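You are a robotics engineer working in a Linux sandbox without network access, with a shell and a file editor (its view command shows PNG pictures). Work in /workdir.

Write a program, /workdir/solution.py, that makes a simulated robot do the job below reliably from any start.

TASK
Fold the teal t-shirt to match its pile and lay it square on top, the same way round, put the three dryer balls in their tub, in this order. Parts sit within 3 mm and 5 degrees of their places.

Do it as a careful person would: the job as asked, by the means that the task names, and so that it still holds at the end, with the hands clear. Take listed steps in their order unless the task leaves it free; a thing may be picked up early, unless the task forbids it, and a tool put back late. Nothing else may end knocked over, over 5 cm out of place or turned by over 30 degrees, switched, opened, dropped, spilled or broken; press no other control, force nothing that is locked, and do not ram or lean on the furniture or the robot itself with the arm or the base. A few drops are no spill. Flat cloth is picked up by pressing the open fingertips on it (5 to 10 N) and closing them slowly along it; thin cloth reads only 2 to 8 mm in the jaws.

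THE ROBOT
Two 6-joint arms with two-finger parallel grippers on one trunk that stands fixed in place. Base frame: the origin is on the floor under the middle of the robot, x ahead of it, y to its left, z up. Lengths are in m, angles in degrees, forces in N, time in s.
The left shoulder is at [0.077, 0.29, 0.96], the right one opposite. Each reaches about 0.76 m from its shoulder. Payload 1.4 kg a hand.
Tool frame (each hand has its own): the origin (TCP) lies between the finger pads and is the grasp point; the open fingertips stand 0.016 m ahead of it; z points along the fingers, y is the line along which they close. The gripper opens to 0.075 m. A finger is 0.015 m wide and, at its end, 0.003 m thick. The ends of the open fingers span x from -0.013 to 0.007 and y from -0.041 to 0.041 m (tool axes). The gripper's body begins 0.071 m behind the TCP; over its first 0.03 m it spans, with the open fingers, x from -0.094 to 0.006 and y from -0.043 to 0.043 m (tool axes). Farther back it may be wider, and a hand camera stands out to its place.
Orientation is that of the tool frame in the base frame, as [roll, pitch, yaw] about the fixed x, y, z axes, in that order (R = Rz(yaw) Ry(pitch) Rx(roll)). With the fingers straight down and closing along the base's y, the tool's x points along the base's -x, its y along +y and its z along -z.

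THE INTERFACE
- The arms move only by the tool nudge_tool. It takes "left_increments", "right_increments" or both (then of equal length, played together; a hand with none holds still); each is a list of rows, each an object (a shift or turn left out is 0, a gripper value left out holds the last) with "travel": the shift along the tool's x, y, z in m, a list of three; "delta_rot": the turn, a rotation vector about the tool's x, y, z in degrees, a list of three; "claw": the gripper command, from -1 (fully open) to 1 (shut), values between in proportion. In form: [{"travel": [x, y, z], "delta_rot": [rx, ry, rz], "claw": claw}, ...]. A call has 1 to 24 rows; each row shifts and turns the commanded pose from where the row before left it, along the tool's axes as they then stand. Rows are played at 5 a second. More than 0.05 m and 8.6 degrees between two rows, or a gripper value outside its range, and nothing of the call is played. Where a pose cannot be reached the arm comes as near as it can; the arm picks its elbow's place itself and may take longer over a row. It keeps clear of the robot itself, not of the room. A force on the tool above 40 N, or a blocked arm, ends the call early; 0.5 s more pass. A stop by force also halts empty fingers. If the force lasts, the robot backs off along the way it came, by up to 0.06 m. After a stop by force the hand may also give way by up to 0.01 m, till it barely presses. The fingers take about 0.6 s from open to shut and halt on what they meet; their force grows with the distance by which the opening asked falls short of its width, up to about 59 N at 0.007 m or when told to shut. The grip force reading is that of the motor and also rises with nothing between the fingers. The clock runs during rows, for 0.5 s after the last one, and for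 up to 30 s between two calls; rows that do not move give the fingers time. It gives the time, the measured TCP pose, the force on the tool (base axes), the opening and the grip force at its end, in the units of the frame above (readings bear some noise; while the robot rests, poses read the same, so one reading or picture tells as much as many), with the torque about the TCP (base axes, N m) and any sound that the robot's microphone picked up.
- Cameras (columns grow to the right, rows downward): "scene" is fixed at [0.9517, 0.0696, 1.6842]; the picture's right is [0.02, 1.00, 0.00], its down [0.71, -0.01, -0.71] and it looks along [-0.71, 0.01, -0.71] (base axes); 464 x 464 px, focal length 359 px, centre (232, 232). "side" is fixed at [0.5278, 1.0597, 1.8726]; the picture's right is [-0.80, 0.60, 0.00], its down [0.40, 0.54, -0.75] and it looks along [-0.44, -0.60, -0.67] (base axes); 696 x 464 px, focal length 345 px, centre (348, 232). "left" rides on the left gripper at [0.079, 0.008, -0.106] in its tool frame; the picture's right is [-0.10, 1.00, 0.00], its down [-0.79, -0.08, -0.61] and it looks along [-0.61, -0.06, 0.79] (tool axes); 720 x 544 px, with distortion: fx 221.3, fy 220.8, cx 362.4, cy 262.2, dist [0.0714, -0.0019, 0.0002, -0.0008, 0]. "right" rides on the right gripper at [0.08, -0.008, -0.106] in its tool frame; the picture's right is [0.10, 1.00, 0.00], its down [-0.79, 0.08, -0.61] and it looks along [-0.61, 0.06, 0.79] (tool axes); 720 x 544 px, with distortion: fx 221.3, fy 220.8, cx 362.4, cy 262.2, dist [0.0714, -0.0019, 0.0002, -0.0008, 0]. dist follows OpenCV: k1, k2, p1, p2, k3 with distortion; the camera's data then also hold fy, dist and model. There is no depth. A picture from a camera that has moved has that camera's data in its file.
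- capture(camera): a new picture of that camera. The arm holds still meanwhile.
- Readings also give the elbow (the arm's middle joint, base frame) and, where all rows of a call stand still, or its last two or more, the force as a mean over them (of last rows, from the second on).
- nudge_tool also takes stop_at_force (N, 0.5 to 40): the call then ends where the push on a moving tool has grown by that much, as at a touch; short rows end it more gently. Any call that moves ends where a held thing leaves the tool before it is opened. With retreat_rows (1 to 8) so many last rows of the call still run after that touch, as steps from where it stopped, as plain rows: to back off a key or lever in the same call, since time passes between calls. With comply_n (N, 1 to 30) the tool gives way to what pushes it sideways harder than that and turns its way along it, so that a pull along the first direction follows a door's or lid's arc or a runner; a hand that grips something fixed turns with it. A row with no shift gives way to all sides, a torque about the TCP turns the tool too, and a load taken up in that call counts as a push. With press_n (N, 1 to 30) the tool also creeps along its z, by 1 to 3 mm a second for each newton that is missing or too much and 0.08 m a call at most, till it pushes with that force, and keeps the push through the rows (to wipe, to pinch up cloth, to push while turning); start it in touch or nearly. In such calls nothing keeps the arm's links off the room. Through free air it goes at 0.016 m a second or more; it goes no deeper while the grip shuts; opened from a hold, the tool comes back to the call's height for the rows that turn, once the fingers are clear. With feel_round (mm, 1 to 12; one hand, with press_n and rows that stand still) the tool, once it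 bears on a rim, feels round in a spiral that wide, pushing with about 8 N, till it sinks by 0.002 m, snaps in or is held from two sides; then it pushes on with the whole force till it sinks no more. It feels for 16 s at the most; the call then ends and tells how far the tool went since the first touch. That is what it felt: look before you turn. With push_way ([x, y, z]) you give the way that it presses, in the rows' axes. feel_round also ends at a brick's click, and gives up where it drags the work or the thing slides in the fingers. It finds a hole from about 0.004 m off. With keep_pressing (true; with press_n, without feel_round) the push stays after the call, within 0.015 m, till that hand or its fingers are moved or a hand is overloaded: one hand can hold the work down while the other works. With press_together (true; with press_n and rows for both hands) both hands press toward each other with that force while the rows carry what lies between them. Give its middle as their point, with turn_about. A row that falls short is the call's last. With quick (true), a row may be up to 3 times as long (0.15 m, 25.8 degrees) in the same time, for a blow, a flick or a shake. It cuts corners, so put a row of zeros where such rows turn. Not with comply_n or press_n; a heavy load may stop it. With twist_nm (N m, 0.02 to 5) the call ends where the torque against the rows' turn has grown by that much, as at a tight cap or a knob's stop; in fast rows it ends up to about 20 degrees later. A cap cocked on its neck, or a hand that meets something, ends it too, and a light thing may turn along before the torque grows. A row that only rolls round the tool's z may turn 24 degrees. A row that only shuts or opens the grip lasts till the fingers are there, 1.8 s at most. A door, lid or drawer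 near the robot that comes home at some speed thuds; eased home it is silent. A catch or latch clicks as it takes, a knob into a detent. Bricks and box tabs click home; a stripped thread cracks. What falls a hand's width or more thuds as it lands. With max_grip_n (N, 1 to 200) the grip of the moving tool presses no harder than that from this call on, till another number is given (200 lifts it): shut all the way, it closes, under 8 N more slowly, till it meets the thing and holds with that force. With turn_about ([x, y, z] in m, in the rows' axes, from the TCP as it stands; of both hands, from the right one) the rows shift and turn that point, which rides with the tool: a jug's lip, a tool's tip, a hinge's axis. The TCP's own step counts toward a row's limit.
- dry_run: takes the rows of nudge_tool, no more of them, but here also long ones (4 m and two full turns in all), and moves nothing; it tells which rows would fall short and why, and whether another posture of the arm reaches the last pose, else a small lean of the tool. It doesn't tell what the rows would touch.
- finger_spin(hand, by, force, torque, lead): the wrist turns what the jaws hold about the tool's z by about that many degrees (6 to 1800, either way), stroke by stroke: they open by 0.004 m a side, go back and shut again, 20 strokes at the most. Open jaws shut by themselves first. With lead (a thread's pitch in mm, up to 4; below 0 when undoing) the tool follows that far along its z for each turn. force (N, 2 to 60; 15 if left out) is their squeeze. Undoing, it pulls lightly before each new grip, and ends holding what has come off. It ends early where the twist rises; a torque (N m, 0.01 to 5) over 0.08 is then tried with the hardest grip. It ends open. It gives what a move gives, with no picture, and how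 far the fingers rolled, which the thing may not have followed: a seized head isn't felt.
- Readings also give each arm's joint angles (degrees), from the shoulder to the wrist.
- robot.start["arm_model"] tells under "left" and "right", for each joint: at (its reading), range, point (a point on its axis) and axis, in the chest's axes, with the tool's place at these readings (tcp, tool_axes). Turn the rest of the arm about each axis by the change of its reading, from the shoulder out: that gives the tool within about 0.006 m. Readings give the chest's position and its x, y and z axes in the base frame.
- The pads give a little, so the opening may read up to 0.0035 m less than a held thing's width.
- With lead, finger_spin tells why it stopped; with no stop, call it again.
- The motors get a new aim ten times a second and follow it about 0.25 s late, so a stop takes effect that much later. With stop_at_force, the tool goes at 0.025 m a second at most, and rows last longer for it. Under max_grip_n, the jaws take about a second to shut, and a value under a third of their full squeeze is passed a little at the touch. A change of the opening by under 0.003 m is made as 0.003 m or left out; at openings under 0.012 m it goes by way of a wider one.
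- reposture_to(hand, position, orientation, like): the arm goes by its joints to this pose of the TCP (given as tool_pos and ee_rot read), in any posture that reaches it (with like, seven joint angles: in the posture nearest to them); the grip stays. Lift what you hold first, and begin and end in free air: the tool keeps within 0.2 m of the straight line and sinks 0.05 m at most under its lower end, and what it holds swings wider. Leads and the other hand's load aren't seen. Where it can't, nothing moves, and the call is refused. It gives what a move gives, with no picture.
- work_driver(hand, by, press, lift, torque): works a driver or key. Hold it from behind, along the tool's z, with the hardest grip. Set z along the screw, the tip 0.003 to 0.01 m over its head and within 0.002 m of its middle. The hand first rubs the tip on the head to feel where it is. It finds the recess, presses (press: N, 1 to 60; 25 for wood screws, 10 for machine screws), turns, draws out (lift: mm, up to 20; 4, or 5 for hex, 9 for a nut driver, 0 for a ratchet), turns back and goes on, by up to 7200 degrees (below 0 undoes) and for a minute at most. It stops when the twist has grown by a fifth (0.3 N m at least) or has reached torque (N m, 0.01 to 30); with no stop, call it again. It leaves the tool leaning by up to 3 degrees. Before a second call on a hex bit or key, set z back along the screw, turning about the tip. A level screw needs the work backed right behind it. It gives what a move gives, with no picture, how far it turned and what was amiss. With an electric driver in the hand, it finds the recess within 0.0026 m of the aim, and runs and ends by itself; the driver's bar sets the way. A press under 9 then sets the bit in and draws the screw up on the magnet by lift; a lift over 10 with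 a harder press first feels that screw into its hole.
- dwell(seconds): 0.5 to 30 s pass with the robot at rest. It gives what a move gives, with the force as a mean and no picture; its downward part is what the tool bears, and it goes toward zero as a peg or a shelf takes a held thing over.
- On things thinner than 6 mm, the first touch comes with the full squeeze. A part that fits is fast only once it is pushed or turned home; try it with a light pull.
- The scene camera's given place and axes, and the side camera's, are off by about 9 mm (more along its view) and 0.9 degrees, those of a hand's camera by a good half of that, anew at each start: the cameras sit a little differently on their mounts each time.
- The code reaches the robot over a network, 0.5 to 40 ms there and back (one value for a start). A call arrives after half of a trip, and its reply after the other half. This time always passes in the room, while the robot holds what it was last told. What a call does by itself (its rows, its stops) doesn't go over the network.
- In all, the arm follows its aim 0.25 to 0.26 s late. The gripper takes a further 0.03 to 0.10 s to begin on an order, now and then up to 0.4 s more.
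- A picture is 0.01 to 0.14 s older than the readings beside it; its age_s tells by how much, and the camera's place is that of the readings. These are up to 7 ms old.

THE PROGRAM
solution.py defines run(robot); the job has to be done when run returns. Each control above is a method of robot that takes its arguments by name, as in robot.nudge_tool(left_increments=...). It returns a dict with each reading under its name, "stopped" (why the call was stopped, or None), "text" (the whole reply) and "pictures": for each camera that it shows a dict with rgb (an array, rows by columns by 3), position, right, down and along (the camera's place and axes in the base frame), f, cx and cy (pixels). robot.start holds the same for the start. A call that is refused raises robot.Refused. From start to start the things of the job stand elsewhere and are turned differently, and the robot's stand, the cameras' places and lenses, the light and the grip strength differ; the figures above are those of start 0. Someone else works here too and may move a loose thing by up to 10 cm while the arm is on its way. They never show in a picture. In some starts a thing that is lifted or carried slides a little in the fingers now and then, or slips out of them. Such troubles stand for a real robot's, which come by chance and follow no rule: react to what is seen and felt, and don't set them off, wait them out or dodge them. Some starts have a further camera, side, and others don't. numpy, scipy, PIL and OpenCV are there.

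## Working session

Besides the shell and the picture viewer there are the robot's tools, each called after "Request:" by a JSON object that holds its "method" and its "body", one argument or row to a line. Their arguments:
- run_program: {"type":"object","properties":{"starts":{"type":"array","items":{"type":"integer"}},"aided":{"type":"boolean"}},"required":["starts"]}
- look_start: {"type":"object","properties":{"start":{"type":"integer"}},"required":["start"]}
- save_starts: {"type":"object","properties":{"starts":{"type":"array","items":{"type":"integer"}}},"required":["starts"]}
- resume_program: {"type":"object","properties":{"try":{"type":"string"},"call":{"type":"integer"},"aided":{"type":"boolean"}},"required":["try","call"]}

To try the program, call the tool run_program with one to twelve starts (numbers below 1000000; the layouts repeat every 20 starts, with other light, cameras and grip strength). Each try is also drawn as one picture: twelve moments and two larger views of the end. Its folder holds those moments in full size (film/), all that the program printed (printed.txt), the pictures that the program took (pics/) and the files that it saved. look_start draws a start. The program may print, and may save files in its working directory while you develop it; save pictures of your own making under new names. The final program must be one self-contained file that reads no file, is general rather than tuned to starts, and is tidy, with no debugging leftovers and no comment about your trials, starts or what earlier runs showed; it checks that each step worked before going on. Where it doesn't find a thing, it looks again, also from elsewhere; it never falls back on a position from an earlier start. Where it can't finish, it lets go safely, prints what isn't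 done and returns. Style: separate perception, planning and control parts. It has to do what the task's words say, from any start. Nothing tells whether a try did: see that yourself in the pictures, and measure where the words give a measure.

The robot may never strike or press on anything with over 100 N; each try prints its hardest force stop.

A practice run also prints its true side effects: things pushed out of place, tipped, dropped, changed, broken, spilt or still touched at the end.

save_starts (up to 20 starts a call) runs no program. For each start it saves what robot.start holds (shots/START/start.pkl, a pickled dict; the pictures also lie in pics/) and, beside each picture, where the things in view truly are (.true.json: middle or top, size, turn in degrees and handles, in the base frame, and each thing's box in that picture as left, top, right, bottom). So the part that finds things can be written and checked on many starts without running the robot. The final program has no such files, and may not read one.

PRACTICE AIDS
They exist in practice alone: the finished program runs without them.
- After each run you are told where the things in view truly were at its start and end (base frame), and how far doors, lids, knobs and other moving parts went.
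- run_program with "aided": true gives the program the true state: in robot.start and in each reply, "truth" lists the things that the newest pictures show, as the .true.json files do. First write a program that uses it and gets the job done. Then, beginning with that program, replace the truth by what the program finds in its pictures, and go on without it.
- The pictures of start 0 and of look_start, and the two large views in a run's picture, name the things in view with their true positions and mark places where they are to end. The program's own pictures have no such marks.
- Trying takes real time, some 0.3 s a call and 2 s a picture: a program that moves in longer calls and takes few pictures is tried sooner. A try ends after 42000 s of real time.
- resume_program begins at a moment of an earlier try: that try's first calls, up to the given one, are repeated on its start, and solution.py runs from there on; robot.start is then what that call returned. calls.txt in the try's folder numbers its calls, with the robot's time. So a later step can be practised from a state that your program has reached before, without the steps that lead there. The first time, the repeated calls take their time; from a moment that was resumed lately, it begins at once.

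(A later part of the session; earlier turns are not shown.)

```bash
cd /workdir; ls runs | grep 010; ls runs/010_start0; for n in 0 1 2 3 4 5; do echo "== $n"; cut -c1-170 runs/010_start$n/notes.txt | grep -v -E "pressed|closer|truth" | head -70; done | head -250
```

```text
010_start0
010_start1
010_start10
010_start11
010_start2
010_start3
010_start4
010_start5
010_start6
010_start7
010_start8
010_start9
calls.txt
film
film.png
log.pkl
notes.txt
pics
printed.txt
solution.py
== 0
0 t=0 variant {'BY_HEM': Laying(depth=0.47, widest=0.335, side=0.315, end=0.44, slide=0.0, speed=0.24), 'HEM_END': 0.025}
17 t=14 [0.74, 0.22, 0.592, -0.056, [0.621, -0.143]] Box([0.413, -0.382] hd 6.5 L 0.227 W 0.204) 0.7776 Box([0.673, -0.15] hd 0.0 L 0.140 W 0.140) [{'name': 'folded teal 
17 t=14 == open_up min 1 ([[502, 195, 742], [426, 177, 741], [404, 298, 741], [482, 127, 743], [330, 253, 741]], 0.867)
30 t=30   held {'left': [0.341, 0.258]} [(0.0034, 3, 60)] ([[502, 195, 742], [425, 178, 741], [404, 298, 741], [481, 127, 743], [332, 247, 741]], 0.864)
33 t=36   carried [[[0.341, 0.113, 1.19]], [[0.34, -0.036, 1.34]], [[0.41, 0.532, 0.76]]] at [[0.407, 0.529, 0.761]] [0.0031] ([[383, 17, 742], [361, 75, 757], [372, 365,
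40 t=40   let go ([[383, 17, 742], [361, 74, 756], [371, 364, 750], [362, 291, 749], [395, 507, 751]], 0.787)
47 t=48   held {'left': [0.391, 0.035]} [(0.0019, 4, -23)] ([[388, 23, 741], [361, 64, 749], [371, 358, 750], [362, 286, 749], [400, 497, 751]], 0.786)
49 t=53   carried [[[0.365, -0.007, 1.19]], [[0.34, -0.036, 1.34]], [[0.41, 0.532, 0.76]]] at [[0.405, 0.527, 0.76]] [0.0019] ([[390, 523, 762], [456, 276, 741], [340, 1,
59 t=62   held {'right': [0.305, 0.036]} [(0.0036, 7, -225)] ([[390, 523, 762], [456, 277, 741], [341, 0, 743], [391, 266, 744], [318, 69, 741]], 0.789)
61 t=63   carried [[[0.405, 0.527, 0.851], [0.293, 0.05, 0.838]]] at [[0.401, 0.525, 0.846], [0.294, 0.051, 0.835]] [0.0019, 0.0034] ([[384, 522, 844], [461, 287, 741], [
63 t=65   carried [[[0.36, 0.529, 1.16], [0.36, 0.039, 1.16]]] at [[0.36, 0.527, 1.16], [0.36, 0.039, 1.156]] [0.0019, 0.0034] ([[354, 522, 1158], [379, 319, 930], [395, 
65 t=65   carried [[[0.36, 0.539, 1.16], [0.36, 0.029, 1.16]]] at [[0.359, 0.535, 1.157], [0.361, 0.032, 1.154]] [0.0019, 0.0034] ([[353, 529, 1157], [379, 318, 934], [39
67 t=66   carried [[[0.36, 0.549, 1.16], [0.36, 0.019, 1.16]]] at [[0.361, 0.543, 1.158], [0.36, 0.023, 1.156]] [0.0019, 0.0034] ([[354, 538, 1157], [379, 321, 939], [391
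69 t=67   carried [[[0.36, 0.559, 1.16], [0.36, 0.009, 1.16]]] at [[0.359, 0.55, 1.156], [0.359, 0.014, 1.162]] [0.0019, 0.0034] ([[352, 544, 1155], [378, 316, 951], [391
71 t=68   carried [[[0.36, 0.569, 1.16], [0.36, -0.001, 1.16]]] at [[0.36, 0.556, 1.155], [0.36, 0.009, 1.156]] [0.0019, 0.0034] ([[354, 550, 1155], [382, 320, 954], [392
73 t=68   hung [0.36, 0.56, 0.34, 0.355, 0.09, 0.24] [0.547, {'right': -211.882, 'left': -9.514}] ([[354, 550, 1155], [382, 320, 953], [393, -21, 1124], [357, 352, 860], 
75 t=70   carried [[[0.185, 0.558, 1.14], [0.185, 0.01, 1.14]]] at [[0.185, 0.55, 1.134], [0.187, 0.016, 1.14]] [0.0019, 0.0034] ([[174, 545, 1133], [180, 317, 927], [221
77 t=73   carried [[[0.275, 0.558, 1.06], [0.275, 0.01, 1.06]], [[0.535, 0.558, 0.81], [0.535, 0.01, 0.81]], [[0.575, 0.558, 0.76], [0.575, 0.01, 0.76]]] at [[0.573, 0.55
81 t=76   let go ([[592, 537, 749], [393, 314, 744], [582, -12, 748], [288, 347, 749], [402, 87, 747]], 0.776)
81 t=76 == spread_out min 32 ([[592, 537, 749], [393, 314, 744], [582, -12, 748], [288, 347, 749], [402, 87, 747]], 0.776)
88 t=82   spread Spread(ov 0.844 dbl 1 o [0.014, 0.189] hd 45 shr 0.88) print 0.0
98 t=91   held {'left': [0.311, 0.273], 'right': [0.574, 0.02]} [(0.0022, 1, -75), (0.0037, 40, -15)] ([[590, 533, 749], [391, 310, 744], [603, 9, 752], [285, 340, 752], 
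100 t=93   carried [[[0.307, 0.273, 0.829], [0.59, 0.026, 0.841]]] at [[0.308, 0.273, 0.827], [0.587, 0.025, 0.834]] [0.0022, 0.0037] ([[587, 516, 751], [385, 296, 745], 
102 t=95   carried [[[0.36, 0.442, 1.212], [0.36, 0.066, 1.212]]] at [[0.361, 0.436, 1.209], [0.359, 0.063, 1.211]] [0.0022, 0.0037] ([[325, 396, 828], [314, 75, 857], [3
104 t=96   carried [[[0.36, 0.452, 1.212], [0.36, 0.056, 1.212]]] at [[0.359, 0.443, 1.208], [0.36, 0.059, 1.202]] [0.0022, 0.0037] ([[375, 416, 826], [374, 94, 836], [36
106 t=96   hung [0.412, 0.39, 0.31, 0.455, 0.09, 0.24] [0.395, {'right': -63.861, 'left': -123.801}] ([[370, 416, 826], [364, 95, 836], [365, 50, 1185], [306, 466, 1180],
108 t=98   carried [[[0.185, 0.452, 1.192], [0.185, 0.056, 1.192]]] at [[0.183, 0.445, 1.185], [0.191, 0.067, 1.194]] [0.0022, 0.0037] ([[177, 404, 810], [163, 83, 827], 
110 t=102   carried [[[0.275, 0.452, 1.112], [0.275, 0.056, 1.112]], [[0.635, 0.452, 0.81], [0.635, 0.056, 0.81]], [[0.675, 0.452, 0.76], [0.675, 0.056, 0.76]]] at [[0.67
114 t=104   let go ([[296, 408, 745], [318, 82, 749], [668, 41, 756], [645, 498, 746], [603, 242, 748]], 0.779)
114 t=104 == spread_out min 47 ([[296, 408, 745], [318, 82, 749], [668, 41, 756], [645, 498, 746], [603, 242, 748]], 0.779)
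121 t=110   spread Spread(ov 0.907 dbl 1 o [-0.007, 0.38] hd -177 shr 0.97) print 44.4
131 t=120   held {'left': [0.303, 0.41], 'right': [0.339, 0.092]} [(0.0024, 4, 45), (0.0026, 8, -225)] ([[298, 405, 741], [333, 97, 753], [664, 38, 753], [643, 500, 746],
133 t=122   carried [[[0.307, 0.412, 0.832], [0.331, 0.116, 0.837]]] at [[0.307, 0.411, 0.831], [0.332, 0.118, 0.839]] [0.0024, 0.0026] ([[297, 405, 829], [332, 105, 846]
135 t=124   carried [[[0.36, 0.408, 1.27], [0.36, 0.11, 1.27]]] at [[0.357, 0.408, 1.27], [0.36, 0.107, 1.266]] [0.0022, 0.0026] ([[352, 412, 1271], [346, 104, 1250], [38
137 t=124   carried [[[0.36, 0.418, 1.27], [0.36, 0.1, 1.27]]] at [[0.358, 0.415, 1.269], [0.357, 0.099, 1.268]] [0.0022, 0.0026] ([[353, 417, 1270], [342, 96, 1254], [33
139 t=125   carried [[[0.36, 0.428, 1.27], [0.36, 0.09, 1.27]]] at [[0.358, 0.421, 1.266], [0.359, 0.096, 1.262]] [0.0022, 0.0026] ([[354, 422, 1266], [344, 93, 1247], [3
141 t=125   hung [0.47, 0.335, 0.315, 0.44, 0.0, 0.24] [0.338, {'right': -229.69, 'left': 40.449}] ([[354, 422, 1266], [344, 93, 1247], [363, 102, 873], [329, 470, 910], 
143 t=127   carried [[[0.185, 0.428, 1.25], [0.185, 0.09, 1.25]]] at [[0.186, 0.42, 1.246], [0.186, 0.096, 1.251]] [0.0022, 0.0026] ([[176, 420, 1248], [177, 85, 1243], [
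145 t=132   carried [[[0.185, 0.428, 1.17], [0.185, 0.09, 1.17]], [[0.62, 0.428, 0.81], [0.62, 0.09, 0.81]], [[0.66, 0.428, 0.76], [0.66, 0.09, 0.76]]] at [[0.656, 0.42, 
149 t=135   let go ([[653, 416, 752], [647, 88, 754], [329, 7, 754], [325, 496, 749], [225, 233, 742]], 0.773)
149 t=135 == measure min 60 ([[653, 416, 752], [647, 88, 754], [329, 7, 754], [325, 496, 749], [225, 233, 742]], 0.773)
156 t=141   spread Spread(ov 0.949 dbl 0 o [0.002, 0.485] hd 180 shr 0.97) print 0.0
156 t=141 == fold_sleeves min 60 ([[653, 416, 752], [647, 88, 754], [329, 7, 754], [325, 496, 749], [225, 233, 742]], 0.773)
162 t=146   body Box([0.452, 0.241] hd -172.6 L 0.465 W 0.356) shoulders [0.211, 0.208]
168 t=152   held {'left': [0.34, -0.005]} [(0.0024, 1, 7)] ([[653, 416, 753], [647, 88, 754], [330, -7, 741], [325, 496, 749], [225, 233, 742]], 0.762)
170 t=154   carried [[[0.34, 0.032, 0.785]], [[0.333, 0.084, 0.814]], [[0.322, 0.17, 0.785]]] at [[0.32, 0.167, 0.783]] [0.0022] ([[653, 415, 753], [630, 90, 754], [297, 
172 t=155   fold edge 0.126
174 t=157   carried [[[0.318, 0.204, 0.78]], [[0.316, 0.212, 0.764]]] at [[0.317, 0.208, 0.765]] [0.0022] ([[653, 415, 752], [620, 92, 754], [301, 205, 765], [325, 496, 7
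178 t=159   let go ([[653, 415, 752], [620, 93, 754], [327, 227, 767], [325, 496, 749], [225, 233, 742]], 0.783)
184 t=163   body Box([0.452, 0.241] hd -172.6 L 0.465 W 0.356) shoulders [0.111, 0.207]
191 t=170   held {'left': [0.332, 0.5]} [(0.0026, 3, 7)] ([[653, 417, 752], [620, 94, 755], [328, 234, 766], [326, 498, 745], [226, 242, 742]], 0.78)
193 t=173   carried [[[0.343, 0.446, 0.803]], [[0.354, 0.365, 0.855]], [[0.371, 0.231, 0.785]]] at [[0.369, 0.231, 0.786]] [0.0026] ([[666, 366, 759], [620, 94, 755], [32
195 t=174   fold edge 0.127
197 t=176   carried [[[0.377, 0.187, 0.78]], [[0.378, 0.176, 0.764]]] at [[0.378, 0.174, 0.768]] [0.0026] ([[673, 353, 751], [620, 94, 755], [341, 196, 760], [370, 173, 7
201 t=183   let go ([[673, 353, 751], [620, 94, 755], [339, 200, 762], [379, 170, 772], [226, 241, 742]], 0.781)
201 t=183 == fold_hem min 79 ([[673, 353, 751], [620, 94, 755], [339, 200, 762], [379, 170, 772], [226, 241, 742]], 0.781)
207 t=187   body Box([0.452, 0.243] hd -172.6 L 0.465 W 0.356) shoulders [0.108, 0.095]
227 t=208 PRINT fold_hem: the left hand gets no cloth between its fingers
227 t=208   let go ([[687, 333, 750], [626, 92, 755], [345, 201, 762], [384, 170, 771], [232, 245, 742]], 0.78)
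227 t=208 == fold_hem min 86 ([[687, 333, 750], [626, 92, 755], [345, 201, 762], [384, 170, 771], [232, 245, 742]], 0.78)
234 t=213   body Box([0.458, 0.241] hd -172.6 L 0.465 W 0.356) shoulders [0.106, 0.098]
253 t=234   held {'left': [0.684, 0.213]} [(0.0041, 41, 7)] ([[749, 279, 751], [659, 72, 754], [393, 201, 762], [428, 165, 771], [287, 261, 742]], 0.78)
255 t=236   carried [[[0.707, 0.202, 0.76]], [[0.706, 0.211, 0.76]], [[0.703, 0.227, 0.76]]] at [[0.702, 0.225, 0.753]] [0.0041] ([[748, 293, 750], [666, 94, 755], [394, 
259 t=238   let go ([[748, 293, 749], [667, 92, 755], [394, 201, 762], [429, 166, 771], [288, 261, 742]], 0.78)
265 t=242   body Box([0.498, 0.235] hd -172.6 L 0.465 W 0.356) shoulders [0.096, 0.11]
271 t=247   body Box([0.498, 0.237] hd -172.6 L 0.465 W 0.356) shoulders [0.098, 0.108]
278 t=254   held {'left': [0.685, 0.078]} [(0.0019, 46, -7)] ([[748, 293, 749], [697, 78, 753], [401, 198, 765], [437, 163, 769], [290, 255, 742]], 0.779)
280 t=257   carried [[[0.689, 0.111, 0.777]], [[0.682, 0.158, 0.807]], [[0.672, 0.236, 0.76]]] at [[0.672, 0.232, 0.763]] [0.0019] ([[749, 296, 749], [677, 226, 773], [40
284 t=259   let go ([[749, 296, 749], [694, 235, 771], [401, 198, 765], [436, 162, 767], [290, 255, 742]], 0.787)
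290 t=263   body Box([0.5, 0.235] hd -172.6 L 0.465 W 0.356) shoulders [0.102, 0.106]
== 1
0 t=0 variant {'BY_HEM': Laying(depth=0.47, widest=0.335, side=0.315, end=0.44, slide=0.0, speed=0.13), 'HEM_END': 0.025}
18 t=14 [0.74, 0.22, 0.594, -0.066, [0.617, -0.149]] Box([0.389, -0.367] hd -1.1 L 0.224 W 0.198) 0.7743 Box([0.667, -0.156] hd 0.0 L 0.132 W 0.132) [{'name': 'folded tea
18 t=14 == open_up min 1 ([[408, 287, 742], [438, 243, 742], [427, 111, 741], [357, 233, 745], [414, 190, 803]], 0.86)
31 t=26   held {'left': [0.453, 0.102]} [(0.0022, 4, 0)] ([[408, 287, 742], [438, 243, 742], [428, 97, 746], [357, 233, 746], [413, 182, 796]], 0.855)
33 t=31   carried [[[0.394, 0.026, 1.19]], [[0.34, -0.046, 1.34]], [[0.41, 0.534, 0.76]]] at [[0.407, 0.531, 0.763]] [0.0022] ([[370, 33, 750], [344, 191, 758], [385, 508
40 t=36   let go ([[370, 32, 749], [344, 190, 758], [393, 521, 764], [274, 101, 746], [343, 271, 760]], 0.793)
47 t=43   held {'left': [0.385, 0.03]} [(0.0022, 3, -15)] ([[373, 43, 756], [343, 189, 758], [398, 519, 763], [274, 101, 746], [343, 269, 759]], 0.793)
49 t=48   carried [[[0.36, -0.009, 1.19]], [[0.34, -0.046, 1.34]], [[0.41, 0.534, 0.76]]] at [[0.407, 0.529, 0.762]] [0.0022] ([[399, 523, 775], [359, 336, 742], [412, 5,
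59 t=56   held {'right': [0.39, 0.013]} [(0.0029, 5, -7)] ([[399, 523, 775], [359, 336, 742], [412, 5, 741], [383, 151, 752], [326, 51, 746]], 0.781)
61 t=58   carried [[[0.407, 0.529, 0.853], [0.388, 0.015, 0.833]]] at [[0.404, 0.526, 0.848], [0.387, 0.016, 0.829]] [0.0022, 0.0029] ([[396, 522, 860], [368, 338, 742], 
63 t=59   carried [[[0.36, 0.531, 1.16], [0.36, 0.017, 1.16]]] at [[0.36, 0.528, 1.155], [0.361, 0.014, 1.161]] [0.0021, 0.0027] ([[352, 516, 1157], [385, 328, 932], [389
65 t=60   carried [[[0.36, 0.541, 1.16], [0.36, 0.007, 1.16]]] at [[0.36, 0.536, 1.157], [0.359, 0.008, 1.16]] [0.0022, 0.0027] ([[353, 524, 1159], [368, 328, 942], [386,
67 t=61   carried [[[0.36, 0.551, 1.16], [0.36, -0.003, 1.16]]] at [[0.358, 0.546, 1.157], [0.361, -0.001, 1.157]] [0.0022, 0.0027] ([[351, 534, 1158], [365, 327, 953], [
69 t=62   carried [[[0.36, 0.561, 1.16], [0.36, -0.013, 1.16]]] at [[0.358, 0.554, 1.156], [0.361, -0.008, 1.157]] [0.0022, 0.0027] ([[351, 541, 1158], [364, 326, 965], [
71 t=62   hung [0.36, 0.56, 0.34, 0.355, 0.09, 0.24] [0.575, {'left': -12.869, 'right': -5.214}] ([[351, 541, 1158], [364, 326, 965], [388, -11, 1168], [331, 352, 829], [
73 t=63   carried [[[0.185, 0.561, 1.14], [0.185, -0.013, 1.14]]] at [[0.184, 0.557, 1.139], [0.186, -0.008, 1.143]] [0.0022, 0.0027] ([[180, 542, 1142], [173, 329, 944],
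75 t=67   carried [[[0.275, 0.561, 1.06], [0.275, -0.013, 1.06]], [[0.535, 0.561, 0.81], [0.535, -0.013, 0.81]], [[0.575, 0.561, 0.76], [0.575, -0.013, 0.76]]] at [[0.573
79 t=69   let go ([[570, 552, 754], [408, 332, 742], [612, 0, 741], [254, 367, 748], [356, 106, 742]], 0.763)
79 t=69 == spread_out min 25 ([[570, 552, 754], [408, 332, 742], [612, 0, 741], [254, 367, 748], [356, 106, 742]], 0.763)
86 t=74   spread Spread(ov 0.863 dbl 1 o [0.028, 0.189] hd 43 shr 0.99) print 0.0
96 t=83   held {'left': [0.278, 0.282], 'right': [0.552, 0.018]} [(0.0022, 6, -75), (0.0022, 31, -7)] ([[571, 553, 753], [404, 330, 741], [622, 1, 741], [247, 363, 749], 
98 t=85   carried [[[0.27, 0.288, 0.834], [0.55, 0.018, 0.828]]] at [[0.272, 0.288, 0.833], [0.546, 0.017, 0.823]] [0.0022, 0.0022] ([[562, 543, 753], [398, 321, 744], [5
100 t=87   carried [[[0.36, 0.439, 1.212], [0.36, 0.049, 1.212]]] at [[0.359, 0.435, 1.209], [0.359, 0.048, 1.212]] [0.0022, 0.0021] ([[374, 403, 799], [278, 106, 821], [
102 t=88   carried [[[0.36, 0.449, 1.212], [0.36, 0.039, 1.212]]] at [[0.358, 0.444, 1.209], [0.358, 0.042, 1.208]] [0.0022, 0.0021] ([[375, 407, 802], [351, 93, 808], [3
104 t=88   hung [0.412, 0.39, 0.31, 0.455, 0.09, 0.24] [0.409, {'left': -120.976, 'right': -53.505}] ([[374, 407, 802], [343, 93, 808], [378, 27, 1149], [333, 497, 1169],
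106 t=90   carried [[[0.185, 0.449, 1.192], [0.185, 0.039, 1.192]]] at [[0.186, 0.445, 1.188], [0.187, 0.043, 1.192]] [0.0022, 0.0021] ([[188, 410, 784], [173, 95, 790], 
108 t=94   carried [[[0.275, 0.449, 1.112], [0.275, 0.039, 1.112]], [[0.635, 0.449, 0.81], [0.635, 0.039, 0.81]], [[0.675, 0.449, 0.76], [0.675, 0.039, 0.76]]] at [[0.67,
112 t=97   let go ([[273, 425, 742], [275, 95, 750], [641, 17, 741], [642, 493, 748], [621, 227, 751]], 0.775)
112 t=97 == spread_out min 39 ([[273, 425, 742], [275, 95, 750], [641, 17, 741], [642, 493, 748], [621, 227, 751]], 0.775)
119 t=103   spread Spread(ov 0.943 dbl 1 o [0.002, 0.388] hd 0 shr 1.02) print 46.8
129 t=113   held {'left': [0.284, 0.424], 'right': [0.289, 0.098]} [(0.0025, 1, 45), (0.0029, 2, -233)] ([[276, 420, 744], [286, 107, 749], [635, 19, 743], [634, 496, 749
131 t=114   carried [[[0.278, 0.436, 0.831], [0.291, 0.098, 0.834]]] at [[0.278, 0.435, 0.83], [0.292, 0.099, 0.83]] [0.0025, 0.0029] ([[275, 420, 832], [286, 108, 833], 
133 t=116   carried [[[0.36, 0.418, 1.27], [0.36, 0.08, 1.27]]] at [[0.357, 0.417, 1.267], [0.355, 0.082, 1.265]] [0.0025, 0.0027] ([[355, 412, 1255], [329, 94, 1278], [2
135 t=116   hung [0.47, 0.335, 0.315, 0.44, 0.0, 0.13] [0.338, {'left': 42.946, 'right': -235.046}] ([[355, 413, 1255], [329, 94, 1277], [299, 68, 902], [299, 428, 884], 
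< truncated lines 128-170 >
...], [320, 118, 741], [353, 291, 742]], 0.789)
45 t=41   held {'left': [0.374, 0.07]} [(0.002, 1, -22)] ([[370, 49, 741], [395, 225, 753], [390, 521, 763], [320, 115, 741], [352, 290, 742]], 0.785)
47 t=46   carried [[[0.358, 0.008, 1.19]], [[0.34, -0.038, 1.34]], [[0.41, 0.534, 0.76]]] at [[0.41, 0.532, 0.757]] [0.002] ([[406, 524, 763], [365, 284, 763], [342, 77, 
63 t=60   held {'right': [0.367, 0.075]} [(0.002, 7, 0)] ([[406, 524, 764], [366, 284, 763], [342, 77, 741], [355, 259, 741], [352, 56, 743]], 0.792)
65 t=61   carried [[[0.41, 0.532, 0.847], [0.361, 0.075, 0.84]]] at [[0.408, 0.531, 0.841], [0.361, 0.077, 0.841]] [0.002, 0.002] ([[404, 524, 846], [365, 292, 765], [340
67 t=63   carried [[[0.36, 0.512, 1.16], [0.36, 0.052, 1.16]]] at [[0.361, 0.508, 1.161], [0.355, 0.057, 1.16]] [0.002, 0.002] ([[362, 500, 1164], [397, 427, 900], [359, 
69 t=64   carried [[[0.36, 0.522, 1.16], [0.36, 0.042, 1.16]]] at [[0.361, 0.517, 1.158], [0.356, 0.046, 1.158]] [0.002, 0.002] ([[362, 508, 1161], [403, 423, 902], [373,
71 t=65   carried [[[0.36, 0.532, 1.16], [0.36, 0.032, 1.16]]] at [[0.359, 0.525, 1.158], [0.356, 0.037, 1.155]] [0.002, 0.002] ([[360, 515, 1162], [408, 422, 906], [377,
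73 t=65   carried [[[0.36, 0.542, 1.16], [0.36, 0.022, 1.16]]] at [[0.359, 0.535, 1.154], [0.358, 0.027, 1.157]] [0.002, 0.002] ([[359, 522, 1159], [415, 415, 911], [382,
75 t=66   carried [[[0.36, 0.552, 1.16], [0.36, 0.012, 1.16]]] at [[0.357, 0.543, 1.155], [0.358, 0.018, 1.162]] [0.002, 0.002] ([[354, 527, 1161], [413, 409, 919], [380,
77 t=66   hung [0.36, 0.56, 0.34, 0.355, 0.09, 0.24] [0.524, {'left': -16.391, 'right': 6.5}] ([[354, 527, 1161], [413, 409, 919], [380, 90, 922], [317, 236, 971], [360, 
79 t=68   carried [[[0.185, 0.544, 1.14], [0.185, 0.02, 1.14]]] at [[0.183, 0.535, 1.136], [0.188, 0.025, 1.137]] [0.002, 0.002] ([[175, 523, 1138], [200, 412, 888], [197
81 t=72   carried [[[0.275, 0.544, 1.06], [0.275, 0.02, 1.06]], [[0.535, 0.544, 0.81], [0.535, 0.02, 0.81]], [[0.575, 0.544, 0.76], [0.575, 0.02, 0.76]]] at [[0.574, 0.54
85 t=75   let go ([[599, 519, 756], [388, 419, 742], [368, 93, 745], [397, 235, 746], [556, 25, 749]], 0.777)
85 t=75 == spread_out min 31 ([[599, 519, 756], [388, 419, 742], [368, 93, 745], [397, 235, 746], [556, 25, 749]], 0.777)
92 t=80   spread Spread(ov 0.761 dbl 1 o [0.016, 0.22] hd 103 shr 0.85) print 0.0
101 t=89   held {'left': [0.511, 0.502], 'right': [0.387, 0.112]} [(0.002, 11, 30), (0.0026, 15, -255)] ([[601, 519, 757], [387, 419, 742], [386, 106, 743], [397, 240, 74
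103 t=91   carried [[[0.513, 0.502, 0.831], [0.379, 0.128, 0.839]]] at [[0.512, 0.499, 0.827], [0.381, 0.126, 0.836]] [0.002, 0.0026] ([[593, 519, 743], [393, 424, 742], 
105 t=92   carried [[[0.36, 0.48, 1.16], [0.36, 0.084, 1.16]]] at [[0.361, 0.477, 1.158], [0.356, 0.083, 1.156]] [0.002, 0.0026] ([[320, 476, 1023], [327, 442, 1004], [35
107 t=93   carried [[[0.36, 0.49, 1.16], [0.36, 0.074, 1.16]]] at [[0.36, 0.486, 1.156], [0.356, 0.076, 1.154]] [0.002, 0.0026] ([[318, 483, 1021], [327, 443, 1004], [357
109 t=94   carried [[[0.36, 0.5, 1.16], [0.36, 0.064, 1.16]]] at [[0.359, 0.496, 1.157], [0.356, 0.066, 1.158]] [0.002, 0.0026] ([[317, 488, 1023], [329, 439, 1009], [357
111 t=95   carried [[[0.36, 0.51, 1.16], [0.36, 0.054, 1.16]]] at [[0.36, 0.503, 1.157], [0.355, 0.059, 1.16]] [0.002, 0.0026] ([[322, 492, 1023], [334, 434, 1014], [357,
113 t=95   carried [[[0.36, 0.52, 1.16], [0.36, 0.044, 1.16]]] at [[0.361, 0.512, 1.154], [0.356, 0.052, 1.156]] [0.002, 0.0026] ([[326, 497, 1019], [337, 430, 1017], [35
115 t=95   hung [0.36, 0.56, 0.34, 0.355, 0.09, 0.24] [0.46, {'left': 49.442, 'right': -235.584}] ([[326, 496, 1019], [337, 430, 1017], [358, 42, 1143], [395, 377, 765], 
117 t=97   carried [[[0.185, 0.512, 1.14], [0.185, 0.052, 1.14]]] at [[0.188, 0.506, 1.137], [0.182, 0.06, 1.14]] [0.002, 0.0026] ([[141, 492, 1002], [148, 431, 998], [18
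119 t=101   carried [[[0.275, 0.512, 1.06], [0.275, 0.052, 1.06]], [[0.535, 0.512, 0.81], [0.535, 0.052, 0.81]], [[0.575, 0.512, 0.76], [0.575, 0.052, 0.76]]] at [[0.573,
123 t=104   let go ([[450, 465, 745], [462, 407, 752], [569, 31, 757], [216, 363, 741], [344, 121, 746]], 0.781)
123 t=104 == spread_out min 44 ([[450, 465, 745], [462, 407, 752], [569, 31, 757], [216, 363, 741], [344, 121, 746]], 0.781)
130 t=110   spread Spread(ov 0.869 dbl 1 o [0.071, 0.19] hd 50 shr 0.99) print 0.0
140 t=123   held {'left': [0.266, 0.287], 'right': [0.546, 0.059]} [(0.0038, 1, -68), (0.0023, 35, 0)] ([[446, 461, 748], [456, 405, 752], [582, 45, 768], [214, 358, 743]
142 t=125   carried [[[0.262, 0.289, 0.831], [0.552, 0.069, 0.84]]] at [[0.264, 0.29, 0.829], [0.548, 0.071, 0.842]] [0.0035, 0.0023] ([[423, 447, 745], [434, 386, 753], 
144 t=127   carried [[[0.36, 0.434, 1.212], [0.36, 0.07, 1.212]]] at [[0.359, 0.431, 1.207], [0.357, 0.073, 1.21]] [0.0035, 0.0023] ([[343, 477, 844], [309, 158, 809], [3
146 t=127   carried [[[0.36, 0.444, 1.212], [0.36, 0.06, 1.212]]] at [[0.358, 0.44, 1.207], [0.356, 0.064, 1.208]] [0.0035, 0.0023] ([[349, 474, 844], [367, 147, 810], [3
148 t=128   carried [[[0.36, 0.454, 1.212], [0.36, 0.05, 1.212]]] at [[0.358, 0.446, 1.206], [0.357, 0.056, 1.216]] [0.0035, 0.0023] ([[381, 456, 844], [365, 139, 821], [
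150 t=128   hung [0.412, 0.39, 0.31, 0.455, 0.09, 0.24] [0.403, {'left': -120.499, 'right': -52.481}] ([[381, 457, 844], [365, 139, 821], [385, 28, 1160], [304, 491, 1172
152 t=130   carried [[[0.185, 0.454, 1.192], [0.185, 0.05, 1.192]]] at [[0.183, 0.447, 1.183], [0.19, 0.062, 1.195]] [0.0035, 0.0023] ([[176, 460, 823], [180, 140, 802], 
154 t=134   carried [[[0.275, 0.454, 1.112], [0.275, 0.05, 1.112]], [[0.635, 0.454, 0.81], [0.635, 0.05, 0.81]], [[0.675, 0.454, 0.76], [0.675, 0.05, 0.76]]] at [[0.672, 
158 t=136   let go ([[325, 461, 750], [308, 135, 742], [646, 5, 750], [662, 517, 750], [626, 252, 747]], 0.775)
158 t=136 == spread_out min 59 ([[325, 461, 750], [308, 135, 742], [646, 5, 750], [662, 517, 750], [626, 252, 747]], 0.775)
165 t=142   spread Spread(ov 0.907 dbl 1 o [0.022, 0.372] hd 2 shr 1.00) print 44.5
175 t=152   held {'left': [0.338, 0.455], 'right': [0.325, 0.15]} [(0.0026, 2, 38), (0.0023, 11, -225)] ([[340, 450, 755], [319, 149, 744], [644, 7, 750], [663, 517, 750]
177 t=154   carried [[[0.338, 0.449, 0.832], [0.313, 0.166, 0.841]]] at [[0.338, 0.447, 0.829], [0.314, 0.165, 0.837]] [0.0026, 0.0023] ([[339, 450, 842], [320, 149, 828]
179 t=156   carried [[[0.36, 0.399, 1.27], [0.36, 0.115, 1.27]]] at [[0.36, 0.398, 1.267], [0.354, 0.112, 1.265]] [0.0026, 0.0023] ([[347, 405, 1287], [354, 112, 1247], [
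181 t=156   carried [[[0.36, 0.409, 1.27], [0.36, 0.105, 1.27]]] at [[0.359, 0.406, 1.267], [0.357, 0.102, 1.267]] [0.0026, 0.0023] ([[347, 411, 1287], [356, 102, 1250], 
183 t=157   carried [[[0.36, 0.419, 1.27], [0.36, 0.095, 1.27]]] at [[0.359, 0.414, 1.267], [0.358, 0.098, 1.261]] [0.0026, 0.0023] ([[347, 419, 1287], [358, 97, 1243], [
185 t=158   carried [[[0.36, 0.429, 1.27], [0.36, 0.085, 1.27]]] at [[0.358, 0.419, 1.266], [0.354, 0.091, 1.269]] [0.0026, 0.0023] ([[347, 424, 1286], [354, 91, 1252], [
187 t=158   hung [0.47, 0.335, 0.315, 0.46, 0.0, 0.24] [0.328, {'left': 42.722, 'right': -220.159}] ([[347, 424, 1286], [354, 91, 1252], [351, 95, 878], [337, 489, 929], 
189 t=160   carried [[[0.185, 0.421, 1.25], [0.185, 0.093, 1.25]]] at [[0.185, 0.415, 1.245], [0.183, 0.096, 1.249]] [0.0026, 0.0023] ([[174, 410, 1267], [179, 94, 1234],
191 t=164   carried [[[0.185, 0.421, 1.17], [0.185, 0.093, 1.17]], [[0.64, 0.421, 0.81], [0.64, 0.093, 0.81]], [[0.68, 0.421, 0.76], [0.68, 0.093, 0.76]]] at [[0.674, 0.4
195 t=167   let go ([[660, 421, 766], [674, 99, 755], [354, 2, 748], [358, 517, 749], [258, 256, 742]], 0.771)
195 t=167 == measure min 71 ([[660, 421, 766], [674, 99, 755], [354, 2, 748], [358, 517, 749], [258, 256, 742]], 0.771)
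202 t=174   spread Spread(ov 0.956 dbl 0 o [0.002, 0.49] hd 179 shr 0.95) print 0.0
202 t=174 == fold_sleeves min 72 ([[660, 421, 766], [674, 99, 755], [354, 2, 748], [358, 517, 749], [258, 256, 742]], 0.771)
208 t=178   body Box([0.481, 0.252] hd -177.3 L 0.448 W 0.356) shoulders [0.206, 0.197]
214 t=184   held {'left': [0.364, 0.006]} [(0.0026, 0, 0)] ([[658, 418, 765], [672, 97, 756], [353, 7, 751], [358, 517, 749], [260, 252, 742]], 0.771)
216 t=187   carried [[[0.362, 0.046, 0.786]], [[0.359, 0.105, 0.823]], [[0.355, 0.203, 0.785]]] at [[0.354, 0.201, 0.783]] [0.0026] ([[658, 418, 765], [654, 97, 757], [33
218 t=188   fold edge 0.129
220 t=189   carried [[[0.353, 0.242, 0.78]], [[0.352, 0.252, 0.764]]] at [[0.355, 0.247, 0.768]] [0.0026] ([[658, 418, 766], [644, 99, 757], [343, 246, 778], [358, 517, 7
224 t=191   let go ([[658, 418, 766], [645, 99, 756], [361, 268, 765], [358, 517, 749], [260, 252, 742]], 0.774)
230 t=196   body Box([0.481, 0.248] hd -177.3 L 0.448 W 0.356) shoulders [0.104, 0.199]
236 t=202   held {'left': [0.373, 0.52]} [(0.0023, 1, 0)] ([[659, 418, 766], [645, 100, 757], [361, 276, 763], [359, 515, 749], [260, 262, 742]], 0.774)
238 t=205   carried [[[0.375, 0.462, 0.802]], [[0.379, 0.383, 0.853]], [[0.385, 0.25, 0.785]]] at [[0.382, 0.249, 0.785]] [0.0023] ([[680, 354, 782], [645, 100, 756], [36
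240 t=206   fold edge 0.138
242 t=207   carried [[[0.388, 0.197, 0.78]], [[0.389, 0.184, 0.764]]] at [[0.389, 0.184, 0.766]] [0.0023] ([[704, 330, 747], [644, 100, 756], [373, 225, 748], [375, 184, 
246 t=209   let go ([[703, 330, 748], [644, 100, 756], [373, 226, 749], [381, 176, 760], [259, 261, 742]], 0.775)
== 3
0 t=0 variant {'BY_HEM': Laying(depth=0.47, widest=0.335, side=0.315, end=0.46, slide=0.0, speed=0.13), 'HEM_END': 0.025}
17 t=13 [0.741, 0.22, 0.594, -0.06, [0.618, -0.145]] Box([0.387, -0.374] hd 4.5 L 0.226 W 0.201) 0.7763 Box([0.672, -0.151] hd 0.0 L 0.138 W 0.138) [{'name': 'folded teal
17 t=13 == open_up min 1 ([[408, 287, 742], [438, 243, 742], [427, 111, 741], [357, 233, 745], [414, 190, 803]], 0.86)
30 t=24   held {'left': [0.451, 0.102]} [(0.002, 4, 0)] ([[408, 287, 742], [438, 243, 742], [426, 96, 745], [357, 233, 746], [413, 185, 797]], 0.856)
32 t=30   carried [[[0.394, 0.029, 1.191]], [[0.34, -0.04, 1.341]], [[0.41, 0.534, 0.761]]] at [[0.406, 0.531, 0.762]] [0.002] ([[330, -5, 751], [332, 256, 742], [378, 52
39 t=34   let go ([[329, -5, 749], [332, 256, 742], [367, 520, 751], [330, 125, 741], [360, 310, 742]], 0.785)
46 t=45   held {'left': [0.338, 0.009]} [(0.0037, 2, -22)] ([[336, 8, 743], [332, 255, 742], [364, 517, 749], [330, 124, 741], [360, 309, 742]], 0.785)
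48 t=50   carried [[[0.337, -0.022, 1.191]], [[0.34, -0.04, 1.341]], [[0.41, 0.534, 0.761]]] at [[0.408, 0.532, 0.762]] [0.0037] ([[404, 526, 762], [374, 278, 744], [341,
58 t=58   held {'right': [0.356, 0.019]} [(0.0024, 4, -22)] ([[404, 526, 762], [373, 279, 744], [350, 15, 747], [425, 186, 750], [343, 68, 747]], 0.781)
60 t=59   carried [[[0.408, 0.532, 0.853], [0.356, 0.019, 0.833]]] at [[0.404, 0.528, 0.849], [0.357, 0.022, 0.83]] [0.0037, 0.0024] ([[400, 524, 848], [368, 283, 749], [
62 t=61   carried [[[0.36, 0.538, 1.161], [0.36, 0.022, 1.161]]] at [[0.36, 0.531, 1.156], [0.363, 0.026, 1.157]] [0.0037, 0.0024] ([[363, 527, 1152], [384, 325, 918], [3
64 t=62   carried [[[0.36, 0.548, 1.161], [0.36, 0.012, 1.161]]] at [[0.359, 0.54, 1.157], [0.362, 0.017, 1.154]] [0.0037, 0.0024] ([[362, 535, 1154], [377, 325, 928], [3
66 t=62   carried [[[0.36, 0.558, 1.161], [0.36, 0.002, 1.161]]] at [[0.359, 0.55, 1.157], [0.36, 0.009, 1.158]] [0.0037, 0.0024] ([[362, 545, 1153], [377, 322, 942], [35
68 t=62   hung [0.36, 0.56, 0.34, 0.355, 0.09, 0.24] [0.54, {'left': -16.323, 'right': -16.591}] ([[362, 545, 1153], [377, 322, 943], [357, 5, 1157], [397, 212, 1064], [3
70 t=64   carried [[[0.185, 0.55, 1.141], [0.185, 0.01, 1.141]]] at [[0.184, 0.543, 1.137], [0.186, 0.013, 1.14]] [0.0037, 0.0024] ([[181, 540, 1130], [153, 321, 914], [1
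72 t=68   carried [[[0.275, 0.55, 1.061], [0.275, 0.01, 1.061]], [[0.535, 0.55, 0.811], [0.535, 0.01, 0.811]], [[0.575, 0.55, 0.761], [0.575, 0.01, 0.761]]] at [[0.571, 0
76 t=70   let go ([[568, 539, 760], [384, 321, 742], [573, 0, 749], [482, 208, 741], [557, 78, 766]], 0.78)
76 t=70 == spread_out min 27 ([[568, 539, 760], [384, 321, 742], [573, 0, 749], [482, 208, 741], [557, 78, 766]], 0.78)
83 t=75   spread Spread(ov 0.583 dbl 1 o [0.008, 0.22] hd -49 shr 0.85) print 0.0
83 t=75 PRINT starting over: the shirt does not come open
83 t=75 == open_up min 28 ([[568, 539, 760], [384, 321, 742], [573, 0, 749], [482, 208, 741], [557, 78, 766]], 0.78)
95 t=85   held {'left': [0.612, -0.018]} [(0.0017, 43, 1)] ([[559, 521, 759], [394, 293, 742], [593, -12, 751], [496, 187, 741], [578, 58, 763]], 0.78)
98 t=92   carried [[[0.481, -0.029, 1.191]], [[0.34, -0.04, 1.341]], [[0.41, 0.534, 0.761]]] at [[0.407, 0.532, 0.763]] [0.0017] ([[405, 13, 751], [375, 243, 742], [386, 
108 t=100   held {'right': [0.39, 0.024]} [(0.0024, 5, 23)] ([[403, 26, 753], [375, 243, 742], [386, 533, 771], [316, 52, 742], [450, 277, 742]], 0.789)
110 t=101   carried [[[0.407, 0.532, 0.853], [0.386, 0.026, 0.835]]] at [[0.405, 0.53, 0.848], [0.389, 0.029, 0.838]] [0.0017, 0.0024] ([[406, 29, 843], [376, 244, 742], 
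112 t=103   carried [[[0.36, 0.533, 1.161], [0.36, 0.027, 1.161]]] at [[0.36, 0.526, 1.156], [0.36, 0.026, 1.159]] [0.0017, 0.0024] ([[375, 24, 1173], [380, 232, 903], [3
114 t=104   carried [[[0.36, 0.543, 1.161], [0.36, 0.017, 1.161]]] at [[0.359, 0.536, 1.158], [0.36, 0.018, 1.161]] [0.0017, 0.0024] ([[373, 18, 1176], [368, 236, 914], [
116 t=104   carried [[[0.36, 0.553, 1.161], [0.36, 0.007, 1.161]]] at [[0.359, 0.547, 1.155], [0.361, 0.01, 1.158]] [0.0017, 0.0024] ([[374, 11, 1171], [375, 242, 922], [
118 t=105   carried [[[0.36, 0.563, 1.161], [0.36, -0.003, 1.161]]] at [[0.358, 0.555, 1.157], [0.359, 0.002, 1.162]] [0.0017, 0.0024] ([[373, 3, 1177], [367, 242, 936], 
120 t=105   hung [0.36, 0.56, 0.34, 0.355, 0.09, 0.24] [0.553, {'left': 2.751, 'right': 24.927}] ([[373, 3, 1177], [366, 242, 937], [340, 558, 1154], [331, 155, 840], [34
122 t=107   carried [[[0.185, 0.556, 1.141], [0.185, 0.004, 1.141]]] at [[0.184, 0.549, 1.136], [0.19, 0.007, 1.139]] [0.0017, 0.0024] ([[210, 7, 1149], [181, 241, 907], 
124 t=110   carried [[[0.275, 0.556, 1.061], [0.275, 0.004, 1.061]], [[0.535, 0.556, 0.811], [0.535, 0.004, 0.811]], [[0.575, 0.556, 0.761], [0.575, 0.004, 0.761]]] at [[
128 t=114   let go ([[595, 15, 759], [392, 238, 742], [554, 559, 749], [248, 157, 746], [354, 422, 742]], 0.765)
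128 t=114 == spread_out min 50 ([[595, 15, 759], [392, 238, 742], [554, 559, 749], [248, 157, 746], [354, 422, 742]], 0.765)
135 t=119   spread Spread(ov 0.918 dbl 1 o [0.047, 0.198] hd -140 shr 0.99) print 50.6
144 t=128   held {'left': [0.519, 0.521], 'right': [0.277, 0.254]} [(0.002, 14, 22), (0.0024, 33, 75)] ([[576, 12, 761], [392, 242, 742], [561, 562, 749], [236, 193, 746]
```

```bash
cd /workdir; cat exp/c2.py; cat tools/cache.sh; cat tools/tops.py
```

```text
_run=run
VARIANTS=globals().get('VARIANTS',lambda n:{})
def rnd(x):
    if isinstance(x,dict): return {k:rnd(v) for k,v in x.items()}
    if isinstance(x,Box): return 'Box(%s hd %.1f L %.3f W %.3f)'%(rnd(x.middle),heading_of(x.way),x.length,x.width)
    if isinstance(x,Spread): return 'Spread(ov %.3f dbl %d o %s hd %.0f shr %.2f)'%(x.overlap,x.doubled,rnd(x.origin),x.heading,x.shrink)
    if isinstance(x,(list,tuple)): return [rnd(v) for v in x]
    if isinstance(x,(np.ndarray,float,np.floating)): return np.round(np.asarray(x,float),3).tolist()
    return x
def run(robot):
    global print; import builtins; print=builtins.print
    bot=Logged(robot,globals().get('MINUTES',100)); G=globals(); saved=[]; say=print
    def patch(owner,name,new):
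        d=owner if isinstance(owner,dict) else None; old=d[name] if d is not None else getattr(owner,name); saved.append((owner,name,old))
        d.__setitem__(name,new) if d is not None else setattr(owner,name,new); return old
    def shirt():
        t=bot.thing('teal t-shirt') if bot.truth else None
        return t and ((np.array(t[0]['own_corners']+[t[0]['neck']])*1000).round().astype(int).tolist(),t[0].get('top_z'))
    def spy(owner,name,before=None,after=None):
        def new(*a,**k):
            if before: before(*a)
            r=old(*a,**k)
            if after: after(r,*a)
            return r
        new.__name__=name; old=patch(owner,name,new)
    def shots(*a):
        for c in ('scene','side'):
            if c in bot.start['pictures']: bot.capture(camera=c)
    V=VARIANTS(bot.number); bot.note('variant',V)
    for k,v in V.items(): patch(G,k,v)
    print=lambda *a:bot.note('PRINT',*a); jobs=[]
    for n in ('open_up','fetch','spread_out','measure','fold_sleeves','fold_hem','fold_across','stack','check_stack'):
        spy(ShirtJob,n,lambda s,n=n:(jobs.append(s),bot.note('==',n,'min %.0f'%((time.time()-bot.t0)/60),shirt())))
    spy(Scout,'survey',None,lambda r,s:bot.note(rnd(list(vars(s.table).values())),rnd(s.pile),s.pile.height,rnd(s.tub),bot.truth and bot.thing('folded teal t-shirt')[-1:]))
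    spy(Scout,'shift_at',None,lambda r,s,v,c,g:bot.note('  closer',rnd(g.edge),(r*1000).round().tolist(),'slant %.1f lean %.0f'%(np.degrees(np.arcsin(v.turn.apply([0,1,0])[2])),np.degrees(np.arccos(min(1,-v.turn.apply([0,0,1])[2]))))))
    spy(Handler,'press',None,lambda r,s,p:bot.note('  pressed',[(h,round(s.arms.push(h),1),rnd(s.arms.lag(h)),rnd(s.arms.tip(h)[2])) for h in p]))
    spy(Handler,'pinch',None,lambda r,s,*a:bot.note('  held',rnd(r),[(s.arms.opening(h),round(np.degrees(np.arccos(min(1,-s.arms.turn(h).apply([0,0,1])[2])))),round(s.arms.heading(h))) for h in r],shirt()))
    spy(Handler,'carry',None,lambda r,s,*a:bot.note('  carried',[rnd(list(q.values())) for q in r[:2]+r[2:][-1:]],'at',[rnd(s.arms.tip(h)) for h in r[0]],[s.arms.opening(h) for h in r[0]],shirt()))
    spy(Handler,'hang',None,lambda r,s,l:(shots(),bot.note('  hung',rnd(list(vars(l).values())),rnd(r),shirt())))
    spy(Handler,'let_go',lambda s:s.holding and shots(),lambda r,s:bot.note('  let go',shirt()))
    spy(ShirtJob,'follow_body',None,lambda r,s:bot.note('  body',rnd(s.body),'shoulders',rnd([shoulder_edge(r,s.body,k) for k in (1,-1)])))
    spy(G,'find_spread',None,lambda r,c,*a:bot.note('  spread',rnd(r),'print %.1f'%(c.printed.sum()*0.04)))
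    spy(G,'find_fold',None,lambda r,*a:bot.note('  fold edge',rnd(r)))
    spy(G,'find_strip',None,lambda r,c,b:bot.note('  strip',rnd(r),'match %.2f'%c.match(r)))
    spy(G,'fold_grips',lambda c,b,*a:bot.note('  box',rnd(b),'match %.2f'%c.match(b)))
    spy(Scout,'look_at_pile',None,lambda r,s:(shots(),bot.note('  pile',rnd(r))))
    spy(BallJob,'run',lambda s:(shots(),bot.note('== balls',bot.truth and bot.thing('teal t-shirt'))),lambda r,s:bot.note('missing',r))
    spy(BallJob,'look',None,lambda r,s:bot.note('  balls',rnd(r),rnd(s.scout.tub),bot.truth and [t['centre'] for t in bot.thing('dryer ball')]))
    try:
        try: _run(bot)
        except Late:
            bot.note('LATE'); say('late')
    except BaseException: bot.note(traceback.format_exc()); say('failed')
    finally:
        print=say
        for owner,name,old in saved[::-1]: owner.__setitem__(name,old) if isinstance(owner,dict) else setattr(owner,name,old)
    print('min %.0f'%((time.time()-bot.t0)/60))
ls -d runs/$1_start* | OMP_NUM_THREADS=1 xargs -P2 -I{} python -c "
import sys; __name__='x'; exec(open('/workdir/tools/tops.py').read()); cached('{}')"
"tops.py out.png ncols scale [step,step] dir [dir..]: every changed look at the shirt, from above, truth marked"
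import sys
exec(open('/workdir/tools/offline.py').read())
STEPS=('open_up','lay_flat','draw_up','measure','fold_sides','spread_out','fold_sleeves','fold_hem','fold_across','stack','check_stack','fetch')
def cached(d):
    c='/tmp/vc/'+d.strip('/').replace('/','_')+'.pkl'; os.makedirs('/tmp/vc',exist_ok=True)
    if not os.path.exists(c): pickle.dump([vars(v) for v in views(d,2)],open(c,'wb'))
    V=[]
    for s in pickle.load(open(c,'rb')): v=View.__new__(View); vars(v).update(s); V.append(v)
    return V
def shirt_truth(v):
    t=[x for x in (v.truth or []) if x['name']=='teal t-shirt']; return np.array(t[0]['own_corners']+[t[0]['neck']]) if t else None
def looks(d,hand='left'):
    V=cached(d); out=[]; last=None
    W=[v for v in V if 'find' in v.stack and v.hand==hand]; i=0
    while i+1<len(W):
        a,b=W[i],W[i+1]
        if b.n-a.n>3: i+=1; continue
        i+=2; P=shirt_truth(b)
        if P is not None and last is not None and abs(P-last).max()<0.004: continue
        last=P; out.append((a,b,P))
    return out
def top(vs,P,g,h=0.744):
    im=show(from_above(vs,g,h)[0])
    if P is not None:
        for p,s in zip(P,'HHSSN'):
            r,c=np.array(g.shape)-1-g.cell(p); cv2.circle(im,(int(c),int(r)),2,(0,0,255),-1); cv2.putText(im,s,(int(c)+3,int(r)-3),0,0.4,(0,0,255),1)
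    return im
if __name__=='__main__':
    g=Grid((0.14,-0.12),(0.74,0.62),0.002); ims=[]; L=[]; A=sys.argv[4:]; want=None
    if not os.path.isdir(A[0]): want=A.pop(0).split(',')
    for d in A:
        for a,b,P in looks(d)[1:]:
            st=[s for s in a.stack if s in STEPS][-1:] or ['?']
            if want and st[0] not in want: continue
            ims.append(top([a,b],P,g)); L.append(f"{d.split('start')[1]} n{a.n} {st[0]}")
    mont(ims,int(sys.argv[2]),sys.argv[1],float(sys.argv[3]),L)
```

```bash
cd /workdir; time bash tools/cache.sh 010; for n in 0 1 2 3 4 5 8 9 6 7 10 11; do echo "== $n: $(grep -E '==|PRINT' runs/010_start$n/notes.txt | sed -E 's/^[0-9]+ t=[0-9]+ //; s/\(\[\[.*//; s/\[\{.*//; s/== //; s/ min /@/' | tr '\n' '|' | cut -c1-900)"; done
```

```text
== 0: open_up@1 |spread_out@32 |spread_out@47 |measure@60 |fold_sleeves@60 |fold_hem@79 |PRINT fold_hem: the left hand gets no cloth between its fingers|fold_hem@86 |fold_across@99 |PRINT fold_across: the left hand cannot get at the shirt|PRINT starting over: the step does not come off|open_up@100 |spread_out@118 |
== 1: open_up@1 |spread_out@25 |spread_out@39 |measure@52 |fold_sleeves@53 |fold_hem@67 |PRINT fold_hem: the left hand gets no cloth between its fingers|fold_hem@71 |PRINT fold_hem: the left hand gets no cloth between its fingers|fold_hem@75 |PRINT fold_hem: the left hand gets no cloth between its fingers|PRINT starting over: the step does not come off|open_up@79 |spread_out@101 |spread_out@110 |PRINT starting over: the shirt would come to lie front up|open_up@110 |
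== 2: open_up@1 |spread_out@31 |spread_out@44 |spread_out@59 |measure@71 |fold_sleeves@72 |fold_hem@84 |fold_across@93 |stack@99 |PRINT stack: the right hand gets no cloth between its fingers|stack@114 |PRINT stack: the right hand cannot get at the shirt|PRINT starting over: the step does not come off|open_up@114 |
== 3: open_up@1 |spread_out@27 |PRINT starting over: the shirt does not come open|open_up@28 |spread_out@50 |spread_out@60 |PRINT starting over: the shirt would come to lie front up|open_up@60 |spread_out@78 |PRINT starting over: the shirt does not come open|open_up@78 |spread_out@94 |spread_out@101 |PRINT starting over: the shirt would come to lie front up|open_up@101 |
== 4: open_up@1 |spread_out@25 |spread_out@36 |measure@48 |spread_out@49 |spread_out@64 |measure@73 |fold_sleeves@74 |fold_hem@86 |PRINT fold_hem: the left hand gets no cloth between its fingers|fold_hem@89 |PRINT fold_hem: the left hand gets no cloth between its fingers|fold_hem@93 |PRINT fold_hem: the left hand gets no cloth between its fingers|PRINT starting over: the step does not come off|open_up@97 |spread_out@116 |
== 5: open_up@1 |spread_out@25 |spread_out@39 |PRINT starting over: the shirt does not come open|open_up@39 |spread_out@73 |PRINT starting over: the shirt does not come open|open_up@74 |spread_out@90 |spread_out@99 |PRINT starting over: the shirt does not come open|open_up@100 |spread_out@113 |
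== 8: open_up@1 |spread_out@27 |spread_out@41 |measure@54 |fold_sleeves@54 |fold_hem@70 |PRINT fold_hem: the left hand gets no cloth between its fingers|fold_hem@74 |PRINT fold_hem: the left hand gets no cloth between its fingers|fold_hem@79 |PRINT fold_hem: the left hand gets no cloth between its fingers|PRINT starting over: the step does not come off|open_up@84 |spread_out@105 |spread_out@112 |PRINT starting over: the shirt would come to lie front up|open_up@112 |
== 9: open_up@1 |spread_out@24 |spread_out@35 |measure@47 |fold_sleeves@47 |fold_hem@59 |fold_across@66 |stack@76 |check_stack@88 |balls |PRINT Done: the shirt lies on its pile and the balls are in their tub.|
== 6: open_up@1 |spread_out@27 |measure@49 |fold_sleeves@49 |fold_hem@66 |fold_across@72 |stack@83 |check_stack@96 |balls |PRINT Done: the shirt lies on its pile and the balls are in their tub.|
== 7: open_up@1 |spread_out@27 |measure@49 |fold_sleeves@50 |fold_hem@59 |fold_across@66 |stack@77 |check_stack@90 |balls |PRINT Done: the shirt lies on its pile and the balls are in their tub.|
== 10: open_up@1 |spread_out@24 |PRINT starting over: not flat|open_up@39 |spread_out@59 |PRINT starting over: not flat|open_up@72 |spread_out@88 |PRINT starting over: not flat|open_up@96 |spread_out@110 |PRINT starting over: no sleeves|open_up@110 |
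== 11: open_up@1 |PRINT open_up: stopped in row 1 (left hand): the held thing left the tool; the commanded pose is now the measured one|open_up@6 |spread_out@30 |PRINT starting over: not flat|open_up@49 |PRINT open_up: a hand fell short of its aim|open_up@76 |spread_out@96 |PRINT starting over: not flat|open_up@106 |spread_out@117 |
real	0m22.367s
user	0m39.611s
sys	0m3.591s
```

```bash
cd /workdir; python tools/tops.py view/a.png 6 0.85 measure,fold_sleeves,fold_hem,fold_across,stack runs/010_start{0,1,2,4} ; python tools/tops.py view/b.png 6 0.85 measure,fold_sleeves,fold_hem,fold_across,stack runs/010_start{8,9,6,7}
```

```text
(no output)
```

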